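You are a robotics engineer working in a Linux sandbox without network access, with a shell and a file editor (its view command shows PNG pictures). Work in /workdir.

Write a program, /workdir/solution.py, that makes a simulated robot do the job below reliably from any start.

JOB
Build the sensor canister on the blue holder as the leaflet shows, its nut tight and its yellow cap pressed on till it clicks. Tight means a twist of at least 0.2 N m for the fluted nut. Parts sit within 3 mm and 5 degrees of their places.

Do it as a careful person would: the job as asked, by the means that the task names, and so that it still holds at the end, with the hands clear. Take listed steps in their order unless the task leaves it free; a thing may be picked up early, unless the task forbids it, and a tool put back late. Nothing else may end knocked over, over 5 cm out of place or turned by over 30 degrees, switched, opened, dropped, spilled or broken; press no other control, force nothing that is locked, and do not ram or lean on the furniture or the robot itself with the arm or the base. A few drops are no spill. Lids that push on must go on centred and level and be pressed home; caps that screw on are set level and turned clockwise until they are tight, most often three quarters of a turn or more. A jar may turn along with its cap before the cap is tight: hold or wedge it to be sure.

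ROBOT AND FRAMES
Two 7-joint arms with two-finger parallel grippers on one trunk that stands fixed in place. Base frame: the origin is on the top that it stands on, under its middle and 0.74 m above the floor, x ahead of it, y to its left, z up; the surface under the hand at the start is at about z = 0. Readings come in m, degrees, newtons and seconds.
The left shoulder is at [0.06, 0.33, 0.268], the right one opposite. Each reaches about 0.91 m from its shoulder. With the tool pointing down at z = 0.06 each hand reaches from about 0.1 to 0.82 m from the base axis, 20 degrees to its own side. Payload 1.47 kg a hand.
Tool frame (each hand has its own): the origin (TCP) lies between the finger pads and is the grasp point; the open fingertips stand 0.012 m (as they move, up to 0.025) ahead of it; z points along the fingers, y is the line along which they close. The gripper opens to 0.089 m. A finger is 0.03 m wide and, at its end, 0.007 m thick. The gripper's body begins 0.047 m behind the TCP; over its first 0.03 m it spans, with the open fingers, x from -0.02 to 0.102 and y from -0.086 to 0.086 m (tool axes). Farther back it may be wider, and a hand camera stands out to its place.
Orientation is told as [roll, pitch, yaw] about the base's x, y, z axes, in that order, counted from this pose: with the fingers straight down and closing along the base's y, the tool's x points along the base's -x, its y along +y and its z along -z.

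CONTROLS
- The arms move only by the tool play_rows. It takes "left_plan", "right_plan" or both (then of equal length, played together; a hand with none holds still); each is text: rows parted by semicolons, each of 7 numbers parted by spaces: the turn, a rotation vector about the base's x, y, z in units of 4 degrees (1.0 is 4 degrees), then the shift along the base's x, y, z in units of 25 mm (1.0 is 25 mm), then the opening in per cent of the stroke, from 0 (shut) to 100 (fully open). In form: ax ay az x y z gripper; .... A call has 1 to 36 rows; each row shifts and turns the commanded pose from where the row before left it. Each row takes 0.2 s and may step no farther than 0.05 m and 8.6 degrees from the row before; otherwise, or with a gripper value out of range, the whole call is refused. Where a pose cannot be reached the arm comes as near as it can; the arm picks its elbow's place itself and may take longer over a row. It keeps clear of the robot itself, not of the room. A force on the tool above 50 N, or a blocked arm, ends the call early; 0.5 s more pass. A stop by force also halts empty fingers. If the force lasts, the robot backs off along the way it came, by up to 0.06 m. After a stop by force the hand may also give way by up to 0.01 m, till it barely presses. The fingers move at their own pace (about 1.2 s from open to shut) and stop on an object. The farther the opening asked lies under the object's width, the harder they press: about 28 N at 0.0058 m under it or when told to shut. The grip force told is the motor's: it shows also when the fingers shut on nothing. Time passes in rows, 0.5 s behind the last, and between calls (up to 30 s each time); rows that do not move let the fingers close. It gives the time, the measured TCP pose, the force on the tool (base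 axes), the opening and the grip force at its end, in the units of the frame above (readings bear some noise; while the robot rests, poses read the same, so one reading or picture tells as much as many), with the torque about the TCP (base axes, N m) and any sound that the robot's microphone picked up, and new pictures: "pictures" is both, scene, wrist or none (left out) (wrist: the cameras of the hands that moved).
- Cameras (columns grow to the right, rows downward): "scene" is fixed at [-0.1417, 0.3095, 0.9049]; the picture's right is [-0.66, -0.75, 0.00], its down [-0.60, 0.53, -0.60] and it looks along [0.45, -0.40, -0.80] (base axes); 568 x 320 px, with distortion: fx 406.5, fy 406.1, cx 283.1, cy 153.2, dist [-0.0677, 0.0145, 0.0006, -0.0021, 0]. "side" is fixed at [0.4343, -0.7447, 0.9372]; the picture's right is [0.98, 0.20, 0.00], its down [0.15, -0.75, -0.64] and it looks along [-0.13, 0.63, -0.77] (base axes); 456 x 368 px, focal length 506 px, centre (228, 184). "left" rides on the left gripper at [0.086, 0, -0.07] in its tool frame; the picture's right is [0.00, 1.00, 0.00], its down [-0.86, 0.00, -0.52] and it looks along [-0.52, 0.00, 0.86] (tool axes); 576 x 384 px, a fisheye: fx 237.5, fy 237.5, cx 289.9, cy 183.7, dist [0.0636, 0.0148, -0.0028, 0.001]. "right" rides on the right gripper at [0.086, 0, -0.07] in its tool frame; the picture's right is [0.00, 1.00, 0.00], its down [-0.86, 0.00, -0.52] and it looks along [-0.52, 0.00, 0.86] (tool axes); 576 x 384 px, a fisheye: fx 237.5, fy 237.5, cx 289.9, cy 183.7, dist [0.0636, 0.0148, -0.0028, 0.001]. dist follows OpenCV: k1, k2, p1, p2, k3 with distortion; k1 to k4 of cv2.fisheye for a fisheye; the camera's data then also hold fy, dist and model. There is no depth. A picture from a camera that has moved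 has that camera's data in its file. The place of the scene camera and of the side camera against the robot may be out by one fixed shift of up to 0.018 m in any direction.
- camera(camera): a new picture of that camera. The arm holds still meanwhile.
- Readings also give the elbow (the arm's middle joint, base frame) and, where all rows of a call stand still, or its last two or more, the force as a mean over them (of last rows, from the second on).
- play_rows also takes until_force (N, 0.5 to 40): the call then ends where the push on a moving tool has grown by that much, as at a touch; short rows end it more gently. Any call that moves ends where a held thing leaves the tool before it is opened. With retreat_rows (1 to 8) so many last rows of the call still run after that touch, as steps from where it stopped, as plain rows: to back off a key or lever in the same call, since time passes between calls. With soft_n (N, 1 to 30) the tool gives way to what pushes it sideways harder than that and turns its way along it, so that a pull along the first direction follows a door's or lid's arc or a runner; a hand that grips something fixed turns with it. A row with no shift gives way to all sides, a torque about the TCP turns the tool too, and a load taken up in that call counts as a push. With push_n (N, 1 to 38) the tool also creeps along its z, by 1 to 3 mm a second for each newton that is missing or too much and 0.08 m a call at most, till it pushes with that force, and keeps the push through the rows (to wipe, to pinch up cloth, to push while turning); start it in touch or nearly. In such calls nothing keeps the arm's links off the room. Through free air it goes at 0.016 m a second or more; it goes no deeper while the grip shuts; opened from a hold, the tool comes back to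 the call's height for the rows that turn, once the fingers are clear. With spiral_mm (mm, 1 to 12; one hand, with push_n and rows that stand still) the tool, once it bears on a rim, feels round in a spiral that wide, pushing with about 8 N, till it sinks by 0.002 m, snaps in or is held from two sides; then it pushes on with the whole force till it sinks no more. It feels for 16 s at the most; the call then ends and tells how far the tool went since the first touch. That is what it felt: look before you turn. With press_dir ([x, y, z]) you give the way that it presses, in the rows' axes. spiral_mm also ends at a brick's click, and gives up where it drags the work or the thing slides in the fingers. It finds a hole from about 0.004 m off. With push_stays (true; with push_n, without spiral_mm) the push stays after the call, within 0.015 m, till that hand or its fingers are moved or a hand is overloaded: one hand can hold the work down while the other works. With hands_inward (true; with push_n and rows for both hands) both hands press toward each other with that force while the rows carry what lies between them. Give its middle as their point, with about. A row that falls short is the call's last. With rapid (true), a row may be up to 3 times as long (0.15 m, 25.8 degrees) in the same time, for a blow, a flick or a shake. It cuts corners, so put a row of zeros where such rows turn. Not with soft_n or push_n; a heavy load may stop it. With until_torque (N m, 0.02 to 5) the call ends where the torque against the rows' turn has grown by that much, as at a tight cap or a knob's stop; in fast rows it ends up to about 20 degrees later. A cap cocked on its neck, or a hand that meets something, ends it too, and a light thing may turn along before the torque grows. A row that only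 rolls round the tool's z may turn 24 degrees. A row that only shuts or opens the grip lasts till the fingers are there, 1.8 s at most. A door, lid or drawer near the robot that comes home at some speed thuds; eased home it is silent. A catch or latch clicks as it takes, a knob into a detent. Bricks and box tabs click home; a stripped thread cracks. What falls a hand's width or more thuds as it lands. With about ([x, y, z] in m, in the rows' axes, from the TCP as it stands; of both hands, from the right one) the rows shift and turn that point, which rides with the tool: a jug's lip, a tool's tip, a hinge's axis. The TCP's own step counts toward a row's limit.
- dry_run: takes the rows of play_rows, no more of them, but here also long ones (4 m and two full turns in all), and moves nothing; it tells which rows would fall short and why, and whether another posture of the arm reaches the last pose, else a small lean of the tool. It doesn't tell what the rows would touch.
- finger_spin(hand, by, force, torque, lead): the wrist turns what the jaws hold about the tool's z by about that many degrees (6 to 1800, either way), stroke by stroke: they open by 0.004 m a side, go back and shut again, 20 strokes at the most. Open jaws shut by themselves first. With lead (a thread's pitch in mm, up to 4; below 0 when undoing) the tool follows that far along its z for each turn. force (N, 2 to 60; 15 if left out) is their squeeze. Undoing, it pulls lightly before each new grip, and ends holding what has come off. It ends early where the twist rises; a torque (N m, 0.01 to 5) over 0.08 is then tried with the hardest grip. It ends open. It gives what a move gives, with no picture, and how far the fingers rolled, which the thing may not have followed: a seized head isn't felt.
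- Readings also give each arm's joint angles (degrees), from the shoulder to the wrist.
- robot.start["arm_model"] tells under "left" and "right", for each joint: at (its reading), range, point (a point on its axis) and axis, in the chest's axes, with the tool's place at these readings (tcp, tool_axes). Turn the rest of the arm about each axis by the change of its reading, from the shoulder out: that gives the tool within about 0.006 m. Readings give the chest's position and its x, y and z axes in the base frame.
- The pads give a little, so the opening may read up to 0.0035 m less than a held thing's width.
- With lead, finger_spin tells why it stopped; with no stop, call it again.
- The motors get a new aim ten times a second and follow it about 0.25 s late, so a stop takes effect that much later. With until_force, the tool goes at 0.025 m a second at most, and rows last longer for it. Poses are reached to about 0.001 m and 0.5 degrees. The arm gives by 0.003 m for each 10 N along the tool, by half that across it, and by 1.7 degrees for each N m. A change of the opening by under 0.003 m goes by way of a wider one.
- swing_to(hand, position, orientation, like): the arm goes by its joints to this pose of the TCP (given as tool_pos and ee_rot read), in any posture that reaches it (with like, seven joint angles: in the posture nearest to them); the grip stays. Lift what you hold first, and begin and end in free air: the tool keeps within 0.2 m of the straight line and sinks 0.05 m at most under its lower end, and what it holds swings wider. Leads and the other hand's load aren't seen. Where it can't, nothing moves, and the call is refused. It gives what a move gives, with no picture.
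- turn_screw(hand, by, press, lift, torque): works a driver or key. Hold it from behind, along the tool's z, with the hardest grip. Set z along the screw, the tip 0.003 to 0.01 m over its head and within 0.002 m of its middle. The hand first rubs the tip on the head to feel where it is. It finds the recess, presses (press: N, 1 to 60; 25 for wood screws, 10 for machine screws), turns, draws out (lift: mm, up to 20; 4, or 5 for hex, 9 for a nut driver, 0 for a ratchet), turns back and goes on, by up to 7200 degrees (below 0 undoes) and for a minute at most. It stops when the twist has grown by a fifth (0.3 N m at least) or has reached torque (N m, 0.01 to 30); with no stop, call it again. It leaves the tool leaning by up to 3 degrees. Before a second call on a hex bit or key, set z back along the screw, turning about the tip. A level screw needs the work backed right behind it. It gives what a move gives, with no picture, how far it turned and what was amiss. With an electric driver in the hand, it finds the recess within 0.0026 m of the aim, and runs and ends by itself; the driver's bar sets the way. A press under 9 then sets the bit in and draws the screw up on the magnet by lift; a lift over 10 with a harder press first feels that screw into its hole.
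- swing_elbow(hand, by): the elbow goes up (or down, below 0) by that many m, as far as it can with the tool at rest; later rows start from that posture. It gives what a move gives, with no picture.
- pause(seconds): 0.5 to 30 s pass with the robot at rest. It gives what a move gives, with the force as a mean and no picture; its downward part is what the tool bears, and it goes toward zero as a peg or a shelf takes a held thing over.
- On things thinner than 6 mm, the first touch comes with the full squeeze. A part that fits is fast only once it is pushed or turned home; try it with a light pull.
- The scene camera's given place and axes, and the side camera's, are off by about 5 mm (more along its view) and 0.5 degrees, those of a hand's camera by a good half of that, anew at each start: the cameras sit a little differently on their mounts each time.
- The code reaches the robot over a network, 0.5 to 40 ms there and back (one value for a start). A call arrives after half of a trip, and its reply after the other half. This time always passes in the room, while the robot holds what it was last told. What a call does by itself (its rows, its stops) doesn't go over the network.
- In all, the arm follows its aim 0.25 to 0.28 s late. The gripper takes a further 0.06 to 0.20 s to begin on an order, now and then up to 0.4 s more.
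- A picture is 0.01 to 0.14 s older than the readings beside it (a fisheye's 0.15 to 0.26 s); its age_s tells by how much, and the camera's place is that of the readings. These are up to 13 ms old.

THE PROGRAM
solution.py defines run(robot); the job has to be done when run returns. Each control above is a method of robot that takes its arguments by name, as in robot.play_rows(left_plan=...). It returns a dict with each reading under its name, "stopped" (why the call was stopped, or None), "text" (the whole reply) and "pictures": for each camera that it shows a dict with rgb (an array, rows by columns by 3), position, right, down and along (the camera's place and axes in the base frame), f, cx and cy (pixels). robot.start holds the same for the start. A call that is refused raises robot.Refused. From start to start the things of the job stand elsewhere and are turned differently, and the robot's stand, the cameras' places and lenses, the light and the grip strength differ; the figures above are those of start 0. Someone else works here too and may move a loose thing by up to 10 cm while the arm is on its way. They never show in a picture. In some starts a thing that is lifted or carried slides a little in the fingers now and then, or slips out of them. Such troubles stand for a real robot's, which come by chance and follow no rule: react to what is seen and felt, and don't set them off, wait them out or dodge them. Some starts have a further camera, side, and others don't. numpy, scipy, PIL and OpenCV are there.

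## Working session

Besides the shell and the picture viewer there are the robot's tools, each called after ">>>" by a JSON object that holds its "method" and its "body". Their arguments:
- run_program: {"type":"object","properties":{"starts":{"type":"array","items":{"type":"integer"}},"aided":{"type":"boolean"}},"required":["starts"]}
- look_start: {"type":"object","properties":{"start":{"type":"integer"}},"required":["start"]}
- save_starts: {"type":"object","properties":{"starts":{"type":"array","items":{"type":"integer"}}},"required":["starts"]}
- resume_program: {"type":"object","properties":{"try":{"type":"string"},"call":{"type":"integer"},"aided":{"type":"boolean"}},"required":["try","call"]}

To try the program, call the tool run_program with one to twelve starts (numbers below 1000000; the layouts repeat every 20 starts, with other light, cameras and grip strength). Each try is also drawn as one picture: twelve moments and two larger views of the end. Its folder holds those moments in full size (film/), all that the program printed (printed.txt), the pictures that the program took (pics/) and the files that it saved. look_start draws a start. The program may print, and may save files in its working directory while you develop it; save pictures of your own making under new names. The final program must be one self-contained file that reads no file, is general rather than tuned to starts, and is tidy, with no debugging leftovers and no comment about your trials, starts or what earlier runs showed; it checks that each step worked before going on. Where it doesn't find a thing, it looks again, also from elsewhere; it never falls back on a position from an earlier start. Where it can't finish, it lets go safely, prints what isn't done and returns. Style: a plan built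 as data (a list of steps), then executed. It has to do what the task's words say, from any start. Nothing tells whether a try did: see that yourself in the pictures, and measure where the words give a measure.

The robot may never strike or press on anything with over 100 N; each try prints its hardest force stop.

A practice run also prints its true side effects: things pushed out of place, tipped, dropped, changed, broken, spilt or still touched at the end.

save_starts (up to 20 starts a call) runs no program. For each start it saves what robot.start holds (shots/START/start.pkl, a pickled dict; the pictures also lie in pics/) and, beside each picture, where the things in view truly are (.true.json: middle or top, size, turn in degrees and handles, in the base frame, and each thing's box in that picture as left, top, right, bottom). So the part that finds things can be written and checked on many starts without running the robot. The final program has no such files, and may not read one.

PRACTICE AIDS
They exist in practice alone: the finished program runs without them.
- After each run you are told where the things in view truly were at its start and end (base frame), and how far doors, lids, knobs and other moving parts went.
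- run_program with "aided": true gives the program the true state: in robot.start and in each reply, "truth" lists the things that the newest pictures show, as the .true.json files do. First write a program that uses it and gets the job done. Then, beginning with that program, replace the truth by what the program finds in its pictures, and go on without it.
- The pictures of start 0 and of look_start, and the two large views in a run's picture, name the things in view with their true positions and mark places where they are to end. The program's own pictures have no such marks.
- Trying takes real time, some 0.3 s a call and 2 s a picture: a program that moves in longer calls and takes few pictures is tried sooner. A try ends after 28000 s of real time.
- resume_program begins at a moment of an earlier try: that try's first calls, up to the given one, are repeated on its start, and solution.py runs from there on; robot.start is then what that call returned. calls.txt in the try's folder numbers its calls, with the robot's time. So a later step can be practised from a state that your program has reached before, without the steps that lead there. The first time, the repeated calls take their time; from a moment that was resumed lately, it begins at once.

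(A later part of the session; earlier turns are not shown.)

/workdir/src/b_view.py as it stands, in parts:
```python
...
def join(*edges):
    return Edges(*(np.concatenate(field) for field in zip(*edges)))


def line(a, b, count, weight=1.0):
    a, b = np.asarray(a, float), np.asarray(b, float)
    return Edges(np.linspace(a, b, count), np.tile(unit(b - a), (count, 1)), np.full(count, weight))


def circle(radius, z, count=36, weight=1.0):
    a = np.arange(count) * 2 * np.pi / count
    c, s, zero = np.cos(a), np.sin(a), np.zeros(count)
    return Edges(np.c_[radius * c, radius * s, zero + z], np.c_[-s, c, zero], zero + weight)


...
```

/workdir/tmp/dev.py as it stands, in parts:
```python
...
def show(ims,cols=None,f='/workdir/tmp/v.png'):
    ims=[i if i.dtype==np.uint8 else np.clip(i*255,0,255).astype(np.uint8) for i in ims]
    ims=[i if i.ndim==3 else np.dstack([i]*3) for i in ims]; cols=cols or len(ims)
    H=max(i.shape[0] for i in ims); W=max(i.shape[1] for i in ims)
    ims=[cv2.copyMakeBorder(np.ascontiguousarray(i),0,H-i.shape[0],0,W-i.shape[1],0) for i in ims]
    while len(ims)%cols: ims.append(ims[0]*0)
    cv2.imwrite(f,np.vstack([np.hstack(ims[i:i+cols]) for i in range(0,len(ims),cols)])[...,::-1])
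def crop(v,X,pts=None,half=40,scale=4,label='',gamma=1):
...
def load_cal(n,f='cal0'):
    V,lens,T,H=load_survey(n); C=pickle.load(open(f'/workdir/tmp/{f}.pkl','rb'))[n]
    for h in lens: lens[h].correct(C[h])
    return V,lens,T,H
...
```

View /workdir/tmp/v.png

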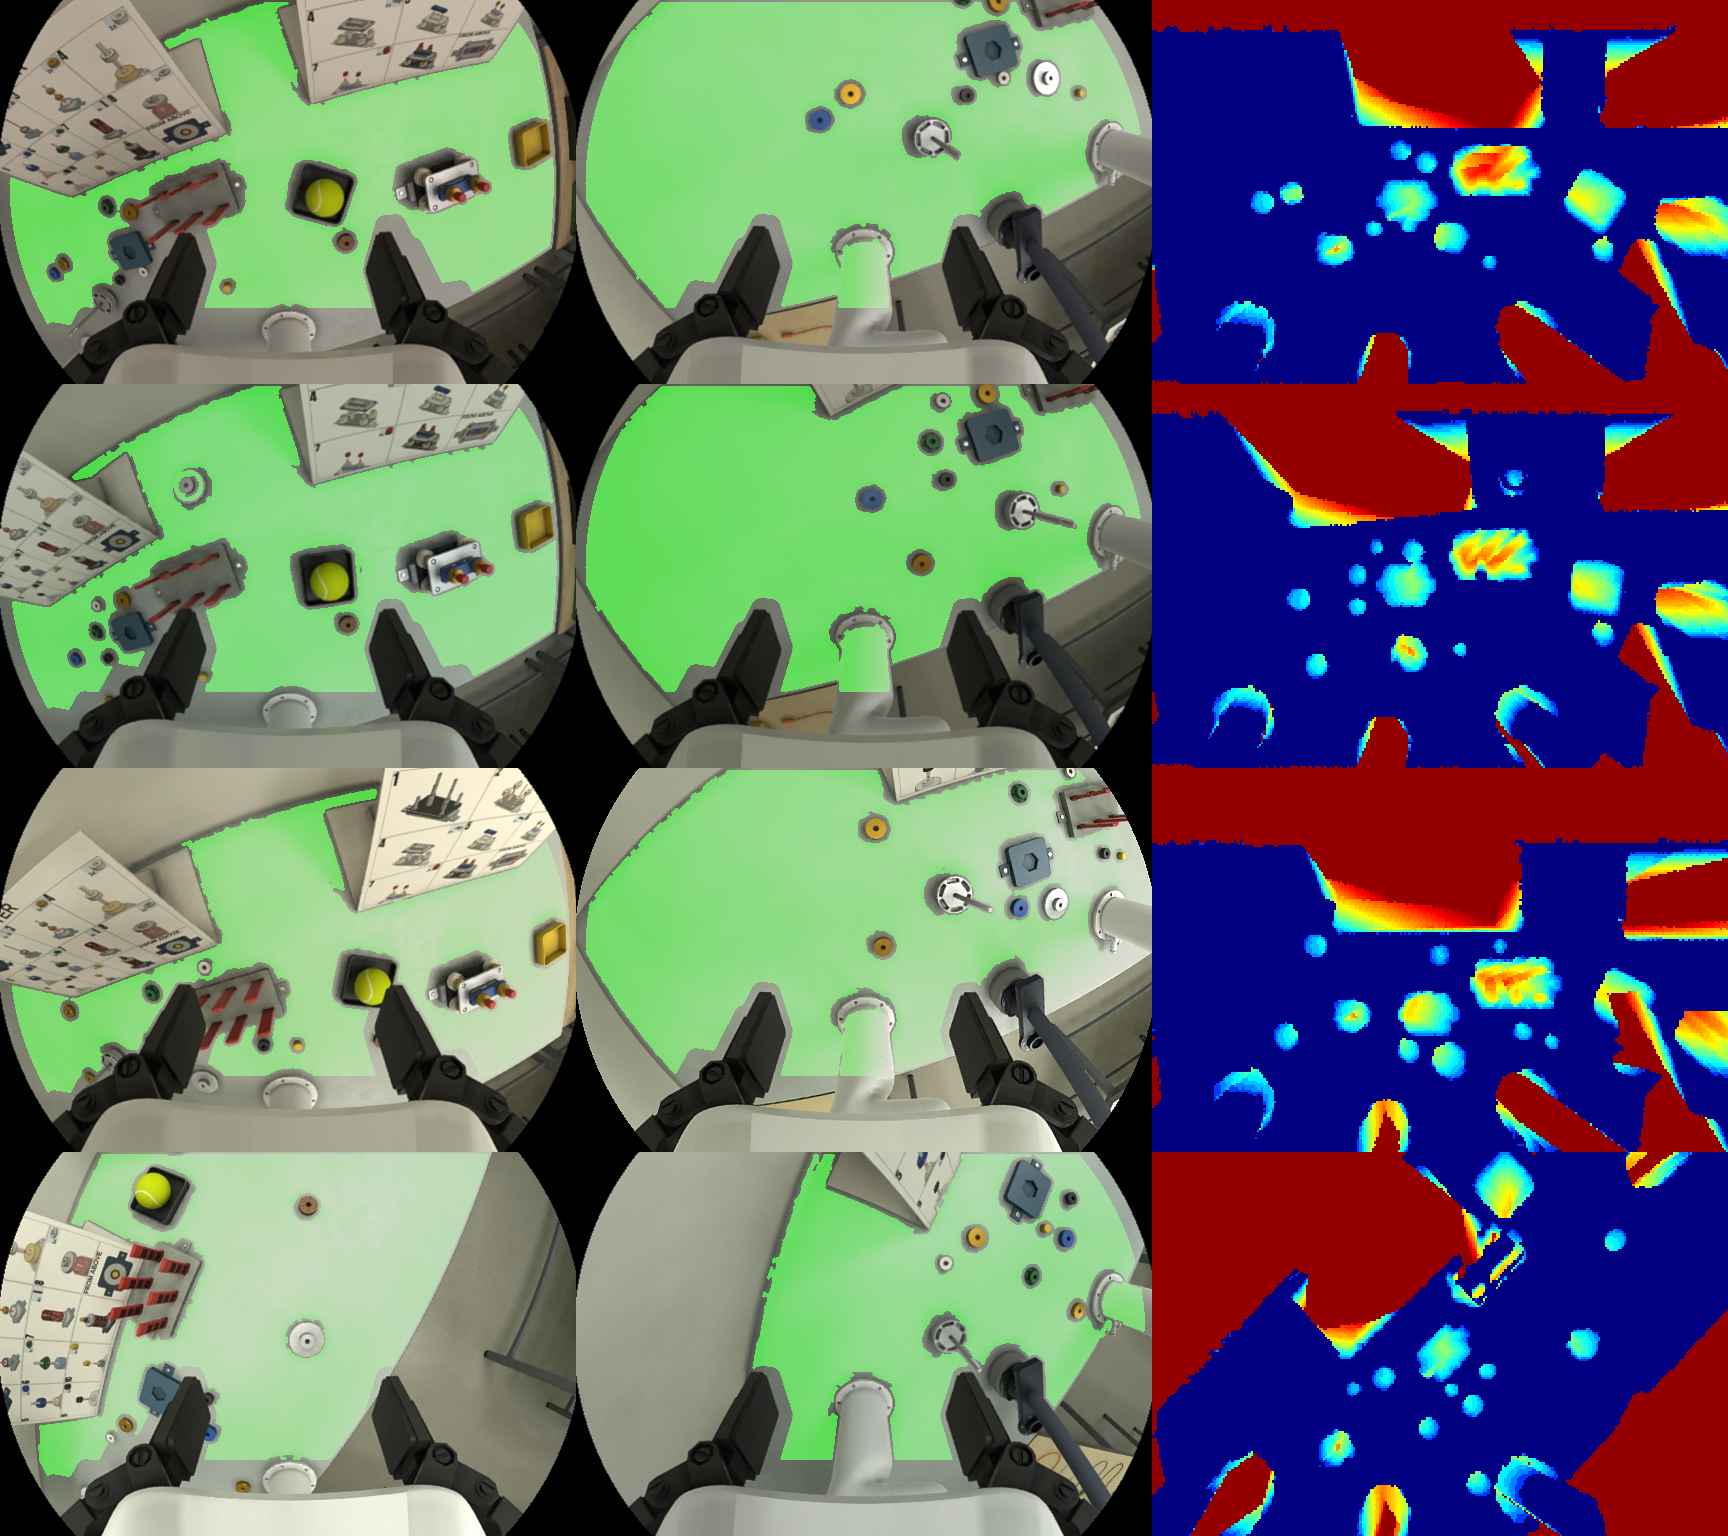

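```bash
cd /workdir; cat > tmp/t.py <<'E'
exec(open('/workdir/tmp/dev.py').read())
ims=[]
for n in (0,18):
  V,lens,T,H=load_cal(n,'cal1')
  for k in ('L2','R3','LN2' if n==0 else 'RN2'):
    v=V[k]; e=join(circle(0.05,0),circle(0.05,0.06),line([0,0,0],[0,0,0.4],41))
    ims.append(crop(v,[0,0,0.12],e,half=90,scale=3,gamma=1.7,label=k))
show(ims,3)
E
python tmp/t.py
```

```text
(no output)
```

View /workdir/tmp/v.png

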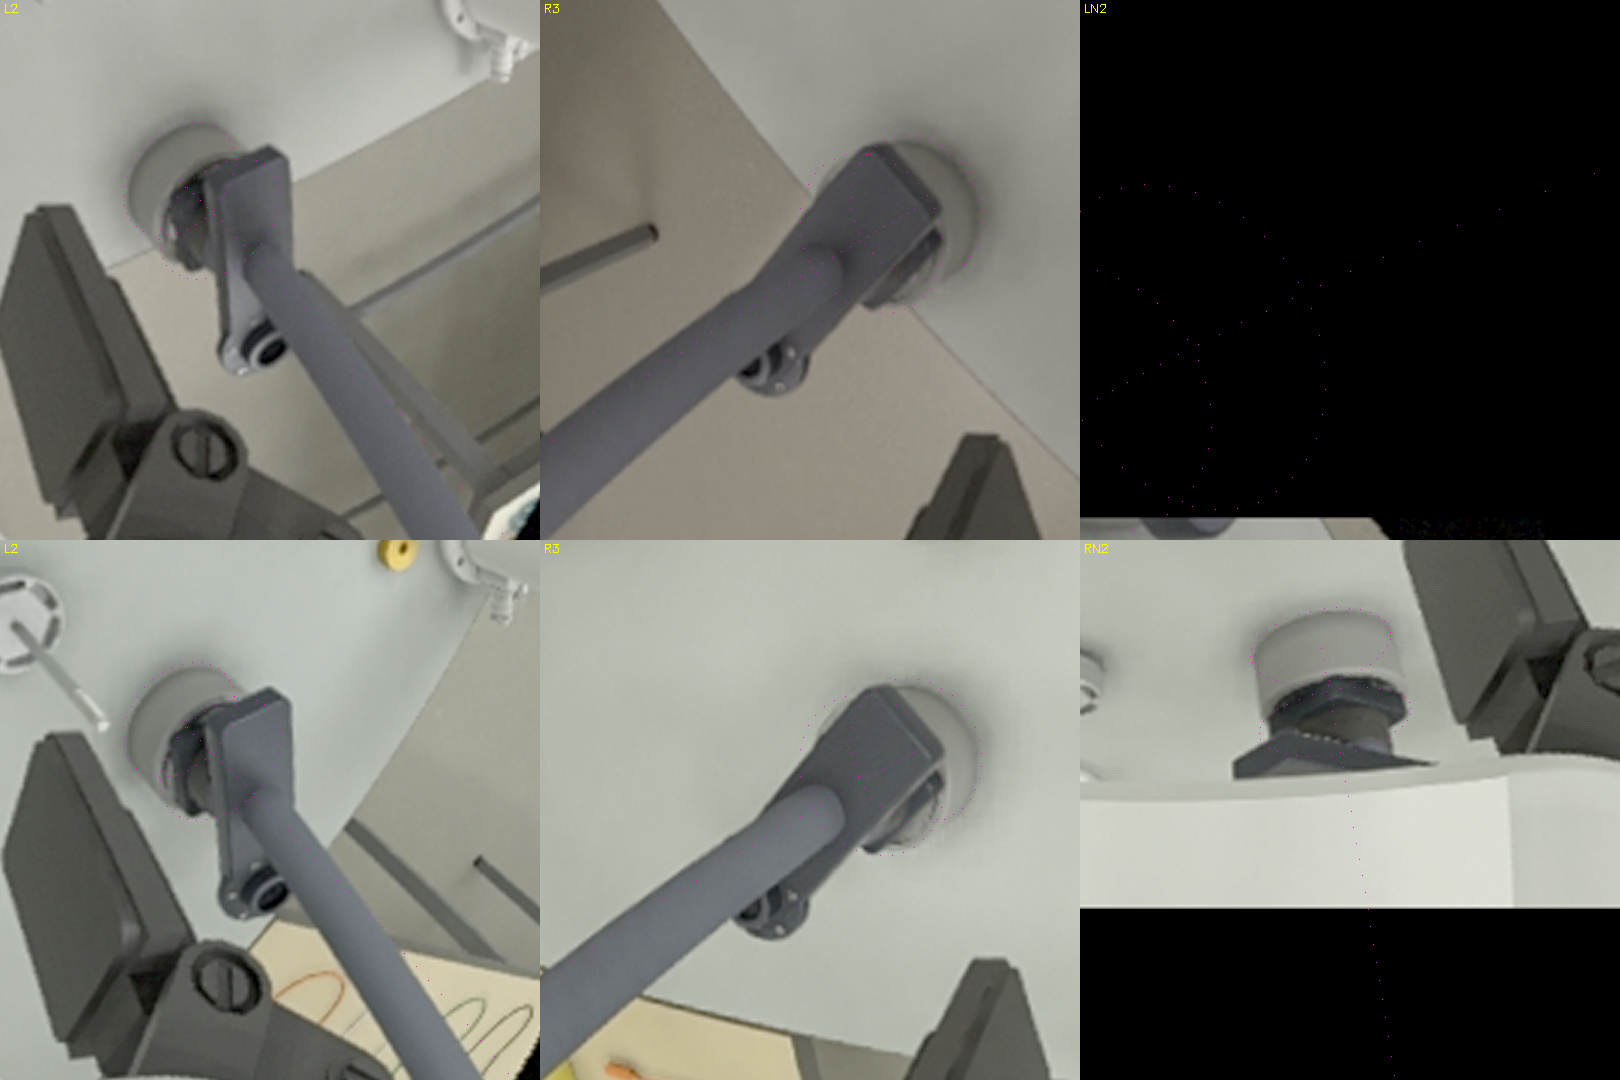

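```bash
cd /workdir; ls; wc -l src/*.py tmp/*.py; cat src/a_base.py src/b_view.py
```

```text
pics
runs
shots
solution.py
src
start0
tmp
  123 src/a_base.py
  176 src/b_view.py
  137 src/c_things.py
  186 src/d_find.py
   10 tmp/a.py
    7 tmp/b.py
   54 tmp/ba.py
    5 tmp/c.py
   39 tmp/cam0.py
   12 tmp/crop.py
   46 tmp/dev.py
   31 tmp/exp.py
   26 tmp/kin.py
   11 tmp/lay.py
   32 tmp/lib0.py
   24 tmp/lib1.py
   21 tmp/lib2.py
    8 tmp/mont.py
    8 tmp/t.py
  956 total
"""Builds the sensor canister on its holder with two arms and their hand cameras.

Lengths are in metres and angles in degrees unless a name says otherwise.
"""
from collections import namedtuple
from copy import copy

import cv2
import numpy as np
from scipy import ndimage
from scipy.optimize import least_squares
from scipy.spatial.transform import Rotation

cv2.setNumThreads(1)

MM = 1e-3
UP = np.array([0.0, 0.0, 1.0])
FINGERS_DOWN = np.diag([-1.0, 1.0, -1.0])


class Trouble(Exception):
    """A step cannot be finished."""


# ---------------------------------------------------------------- geometry

def vec(*values):
    return np.array(values, float)


def unit(v):
    return v / (np.linalg.norm(v, axis=-1, keepdims=True) + 1e-12)


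def turn(rotvec):
    return cv2.Rodrigues(np.radians(np.asarray(rotvec, float)))[0]


def turn_between(a, b):
    """Rotation vector that takes orientation a to b."""
    return Rotation.from_matrix(b @ a.T).as_rotvec(degrees=True)


def about_z(angle):
    return turn([0, 0, angle])


def attitude(yaw, tilt=0.0):
    """Tool orientation; a positive tilt lifts the camera's side."""
    return about_z(yaw) @ turn([0, tilt, 0]) @ FINGERS_DOWN


def wrap(angle, period=360.0):
    return (angle + period / 2) % period - period / 2


def bearing(v):
    return np.degrees(np.arctan2(v[1], v[0]))


def flat_distance(a, b):
    return np.linalg.norm((np.asarray(a) - b)[..., :2], axis=-1)


def grid(*axes):
    return np.stack(np.meshgrid(*axes, indexing='ij'), -1)


class Pose(namedtuple('Pose', 'p R')):
    """Place and orientation of a frame."""

    @staticmethod
    def upright(x, y, z=0.0, yaw=0.0):
        return Pose(vec(x, y, z), about_z(yaw))

    @property
    def yaw(self):
        return bearing(self.R[:, 0])

    def world(self, points):
        return np.asarray(points) @ self.R.T + self.p

    def local(self, points):
        return (np.asarray(points) - self.p) @ self.R

    def shifted(self, offset):
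        return Pose(self.p + offset, self.R)

    def inverse(self):
        return Pose(-self.p @ self.R, self.R.T)

    def __matmul__(self, other):
        return Pose(self.world(other.p), self.R @ other.R)


# ---------------------------------------------------------------- the hand's shape

def tip_reach(gap):
    """How far the fingertips stand ahead of the TCP at this opening."""
    return 0.0252 - 0.059 + np.sqrt(0.059 ** 2 - ((gap - 0.015) / 2) ** 2)


def hand_boxes(gap):
    """The hand as boxes (lowest corner, highest corner) in the tool frame."""
    g, tip = gap / 2 / MM, tip_reach(gap) / MM
    elbow = 57 + 0.75 * g
    finger = [(-15, g, tip - 41, 15, g + 7, tip),
              (-9, g, tip - 41, 9, g + 14, tip - 10),
              (-11, g - 2, tip - 56, 11, g + 24, tip - 38),
              (-9, 0, -75, 9, (g + 24 + elbow) / 2, tip - 52),
              (-9, 0, -85, 9, elbow, tip - 62)]
    other = [(x0, -y1, z0, x1, -y0, z1) for x0, y0, z0, x1, y1, z1 in finger]
    body = [(-29, -55, -85, 29, 55, -47),
            (-38, -55, -155, 38, 55, -85),
            (-61, -18, -126, -30, 18, -79),
            (30, -12, -135, 85, 12, -90),
            (71, -16, -104, 113, 16, -64)]
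    return np.array(finger + other + body).reshape(-1, 2, 3) * MM


def box_corners(boxes):
    pick = grid(*[[0, 1]] * 3).reshape(8, 3)
    return boxes[:, :1] + pick * (boxes[:, 1:] - boxes[:, :1])


# ---------------------------------------------------------------- pictures

CAMERA_MOUNT = Pose(vec(0.086, 0, -0.07), turn([0, -31.2, 0]) @ about_z(90))


class Lens:
    """A hand camera: its fisheye model and its mount, which calibration corrects."""

    def __init__(self, picture):
        self.focal = vec(picture['f'], picture['fy'])
        self.centre = vec(picture['cx'], picture['cy'])
        self.dist = np.asarray(picture['dist'], float)
        self.correct(np.zeros(6))

    def correct(self, error):
        self.error = np.array(error)
        self.mount = CAMERA_MOUNT @ Pose(self.error[:3] * MM, turn(self.error[3:]))

    def project(self, points):
        radial = np.hypot(points[..., 0], points[..., 1]) + 1e-9
        angle = np.minimum(np.arctan2(radial, points[..., 2]), 1.5)
        a2, k = angle * angle, self.dist
        scale = angle * (1 + a2 * (k[0] + a2 * (k[1] + a2 * (k[2] + a2 * k[3])))) / radial
        return points[..., :2] * scale[..., None] * self.focal + self.centre


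def sample(image, uv, interpolation=cv2.INTER_LINEAR):
    """Values of the image at pixel places of any shape; zero outside it."""
    flat = uv.reshape(-1, 2).astype(np.float32)
    padded = np.pad(flat, ((0, 256 - len(flat) % 256), (0, 0))).reshape(-1, 256, 2)
    values = cv2.remap(image, padded, None, interpolation)
    return values.reshape(-1, *image.shape[2:])[:len(flat)].reshape(uv.shape[:-1] + image.shape[2:])


class View:
    """One hand picture, scaled so that the table is white."""

    def __init__(self, lens, rgb, tool, gap):
        self.lens, self.tool, self.gap = lens, tool, gap
        self.image = cv2.GaussianBlur(rgb.astype(np.float32) + 12, (0, 0), 0.6)
        self.open = np.zeros(rgb.shape[:2], np.uint8)
        cv2.circle(self.open, tuple(int(c) for c in lens.centre), rgb.shape[1] // 2 - 8, 1, -1)
        self.open[:2] = self.open[-2:] = 0
        self.field = self.open.copy()
        for corners in box_corners(hand_boxes(gap))[:-4]:
            self.hide(tool.world(corners), 7)
        table = grid(np.arange(0.1, 0.55, 0.01), np.arange(-0.55, 0.35, 0.01), [0.0]).reshape(-1, 3)
        table = sample(self.image, self.project(table[self.shows(table)]))
        self.image /= np.median(table if len(table) > 100 else self.image[self.open > 0], 0)

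    @property
    def camera(self):
        return self.tool @ self.lens.mount

    def project(self, points):
        return self.lens.project(self.camera.local(points))

    def unmasked(self):
        """The same view with the hand not masked."""
        twin = copy(self)
        twin.open = self.field.copy()
        return twin

    def hide(self, points, margin=3):
        """Masks what the convex hull of these points covers."""
        hull = cv2.convexHull(self.project(points).reshape(-1, 2).round().astype(np.int32))
        cv2.fillConvexPoly(self.open, hull, 0)
        cv2.polylines(self.open, [hull], True, 0, 2 * margin)

    def shows(self, points):
        return sample(self.open, self.project(points), cv2.INTER_NEAREST) > 0

    def colours(self, points):
        """Logarithms of red, green and blue."""
        return np.log(sample(self.image, self.project(points)) + 1e-3)

    def edges_in_picture(self, points, tangents):
        """Pixel places of edge points, and normals that point to the right of the edges' run."""
        uv = self.project(points)
        run = unit(self.project(points + 1e-4 * tangents) - uv)
        return uv, np.stack([-run[..., 1], run[..., 0]], -1)

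    def contrast(self, uv, normals):
        """The colour step across edges, and the brightness there."""
        a, b = sample(self.image, uv + 0.75 * normals), sample(self.image, uv - 0.75 * normals)
        return np.sqrt(((a - b) ** 2).mean(-1)), (a + b).mean(-1) / 2 + 0.02


# ---------------------------------------------------------------- fitting edge models

Edges = namedtuple('Edges', 'points tangents weights')


def join(*edges):
    return Edges(*(np.concatenate(field) for field in zip(*edges)))


def line(a, b, count, weight=1.0):
    a, b = np.asarray(a, float), np.asarray(b, float)
    return Edges(np.linspace(a, b, count), np.tile(unit(b - a), (count, 1)), np.full(count, weight))


def circle(radius, z, count=36, weight=1.0):
    a = np.arange(count) * 2 * np.pi / count
    c, s, zero = np.cos(a), np.sin(a), np.zeros(count)
    return Edges(np.c_[radius * c, radius * s, zero + z], np.c_[-s, c, zero], zero + weight)


def moved(edges, pose):
    return Edges(pose.world(edges.points), edges.tangents @ pose.R.T, edges.weights)


def edge_support(view, edges, shifts=np.zeros((1, 3)), faint=0.05):
    """For each shift of the model: the weight of edges that the picture bears out, and of those in view."""
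    uv, normals = view.edges_in_picture(edges.points + shifts[:, None], edges.tangents)
    across, level = view.contrast(uv, normals)
    along, _ = view.contrast(uv, normals[..., ::-1] * (1, -1))
    weights = edges.weights * sample(view.open, uv, cv2.INTER_NEAREST)
    borne = (across ** 2 - along ** 2) / (across ** 2 + along ** 2 + (faint * level) ** 2)
    return (borne * weights).sum(1), weights.sum(1)


def match(views, model, pose, shifts=np.zeros((1, 3))):
    """Share (up to 1) of the model's edges found at the pose, for each shift of it."""
    borne, seen = sum(np.array(edge_support(v, model(pose, v.camera.p), shifts)) for v in views)
    return borne / (seen + 5)


def best_shift(views, model, pose, reach, step):
    steps = np.arange(-reach, reach + step / 2, step)
    shifts = grid(steps, steps, [0.0]).reshape(-1, 3)
    scores = match(views, model, pose, shifts)
    return pose.shifted(shifts[scores.argmax()]), scores.max()


def nearest_edges(view, edges, reach):
    """The strongest colour step within reach (pixels) of each edge point: place, normal, weight."""
    uv, normals = view.edges_in_picture(edges.points, edges.tangents)
    offsets = np.arange(-reach - 0.5, reach + 0.51, 0.5)
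    strength, level = view.contrast(uv[:, None] + offsets[:, None] * normals[:, None], normals[:, None])
    peak = (strength[:, 1:-1] >= strength[:, :-2]) & (strength[:, 1:-1] >= strength[:, 2:])
    rating = peak * np.sqrt(strength[:, 1:-1]) * np.exp(-0.5 * (offsets[1:-1] / reach) ** 2)
    rows, best = np.arange(len(uv)), rating.argmax(1) + 1
    before, top, after = (strength[rows, best + k] for k in (-1, 0, 1))
    offset = offsets[best] + 0.25 * np.clip((before - after) / (before - 2 * top + after - 1e-9), -2, 2)
    weights = edges.weights * (rating.max(1) > 0) * top ** 2 / (top ** 2 + (0.06 * level[rows, best]) ** 2)
    return uv + offset[:, None] * normals, normals, weights * sample(view.open, uv, cv2.INTER_NEAREST)


def fit_edges(views, model, pose_of, start, spread, reaches=(2.5, 1.5)):
    """Adjusts the parameters of pose_of until the model's edges lie on those of the pictures."""
    start = x = np.array(start, float)
    for reach in reaches:
        pose = pose_of(x)
        shapes = [model(pose, v.camera.p) for v in views]
        found = [nearest_edges(v, e, reach) for v, e in zip(views, shapes)]
        points = [pose.local(e.points) for e in shapes]

        def misses(y):
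            at = pose_of(y)
            return np.concatenate([((v.project(at.world(p)) - uv) * normals).sum(1) * weights
                                   for v, p, (uv, normals, weights) in zip(views, points, found)]
                                  + [0.3 * (y - start) / spread])

        x = least_squares(misses, x, loss='cauchy', f_scale=0.4, x_scale=spread, max_nfev=15).x
    pose_of(x)
    return x


def fit_upright(views, model, pose, turns=False, reaches=(2.5, 1.5)):
    """Refines the place (and yaw) of a thing that stands upright at a known height."""
    def pose_of(x):
        return Pose(pose.p + vec(x[0], x[1], 0) * MM, about_z(x[2] if turns else 0) @ pose.R)
    return pose_of(fit_edges(views, model, pose_of, np.zeros(3), vec(5, 5, 5), reaches))
```

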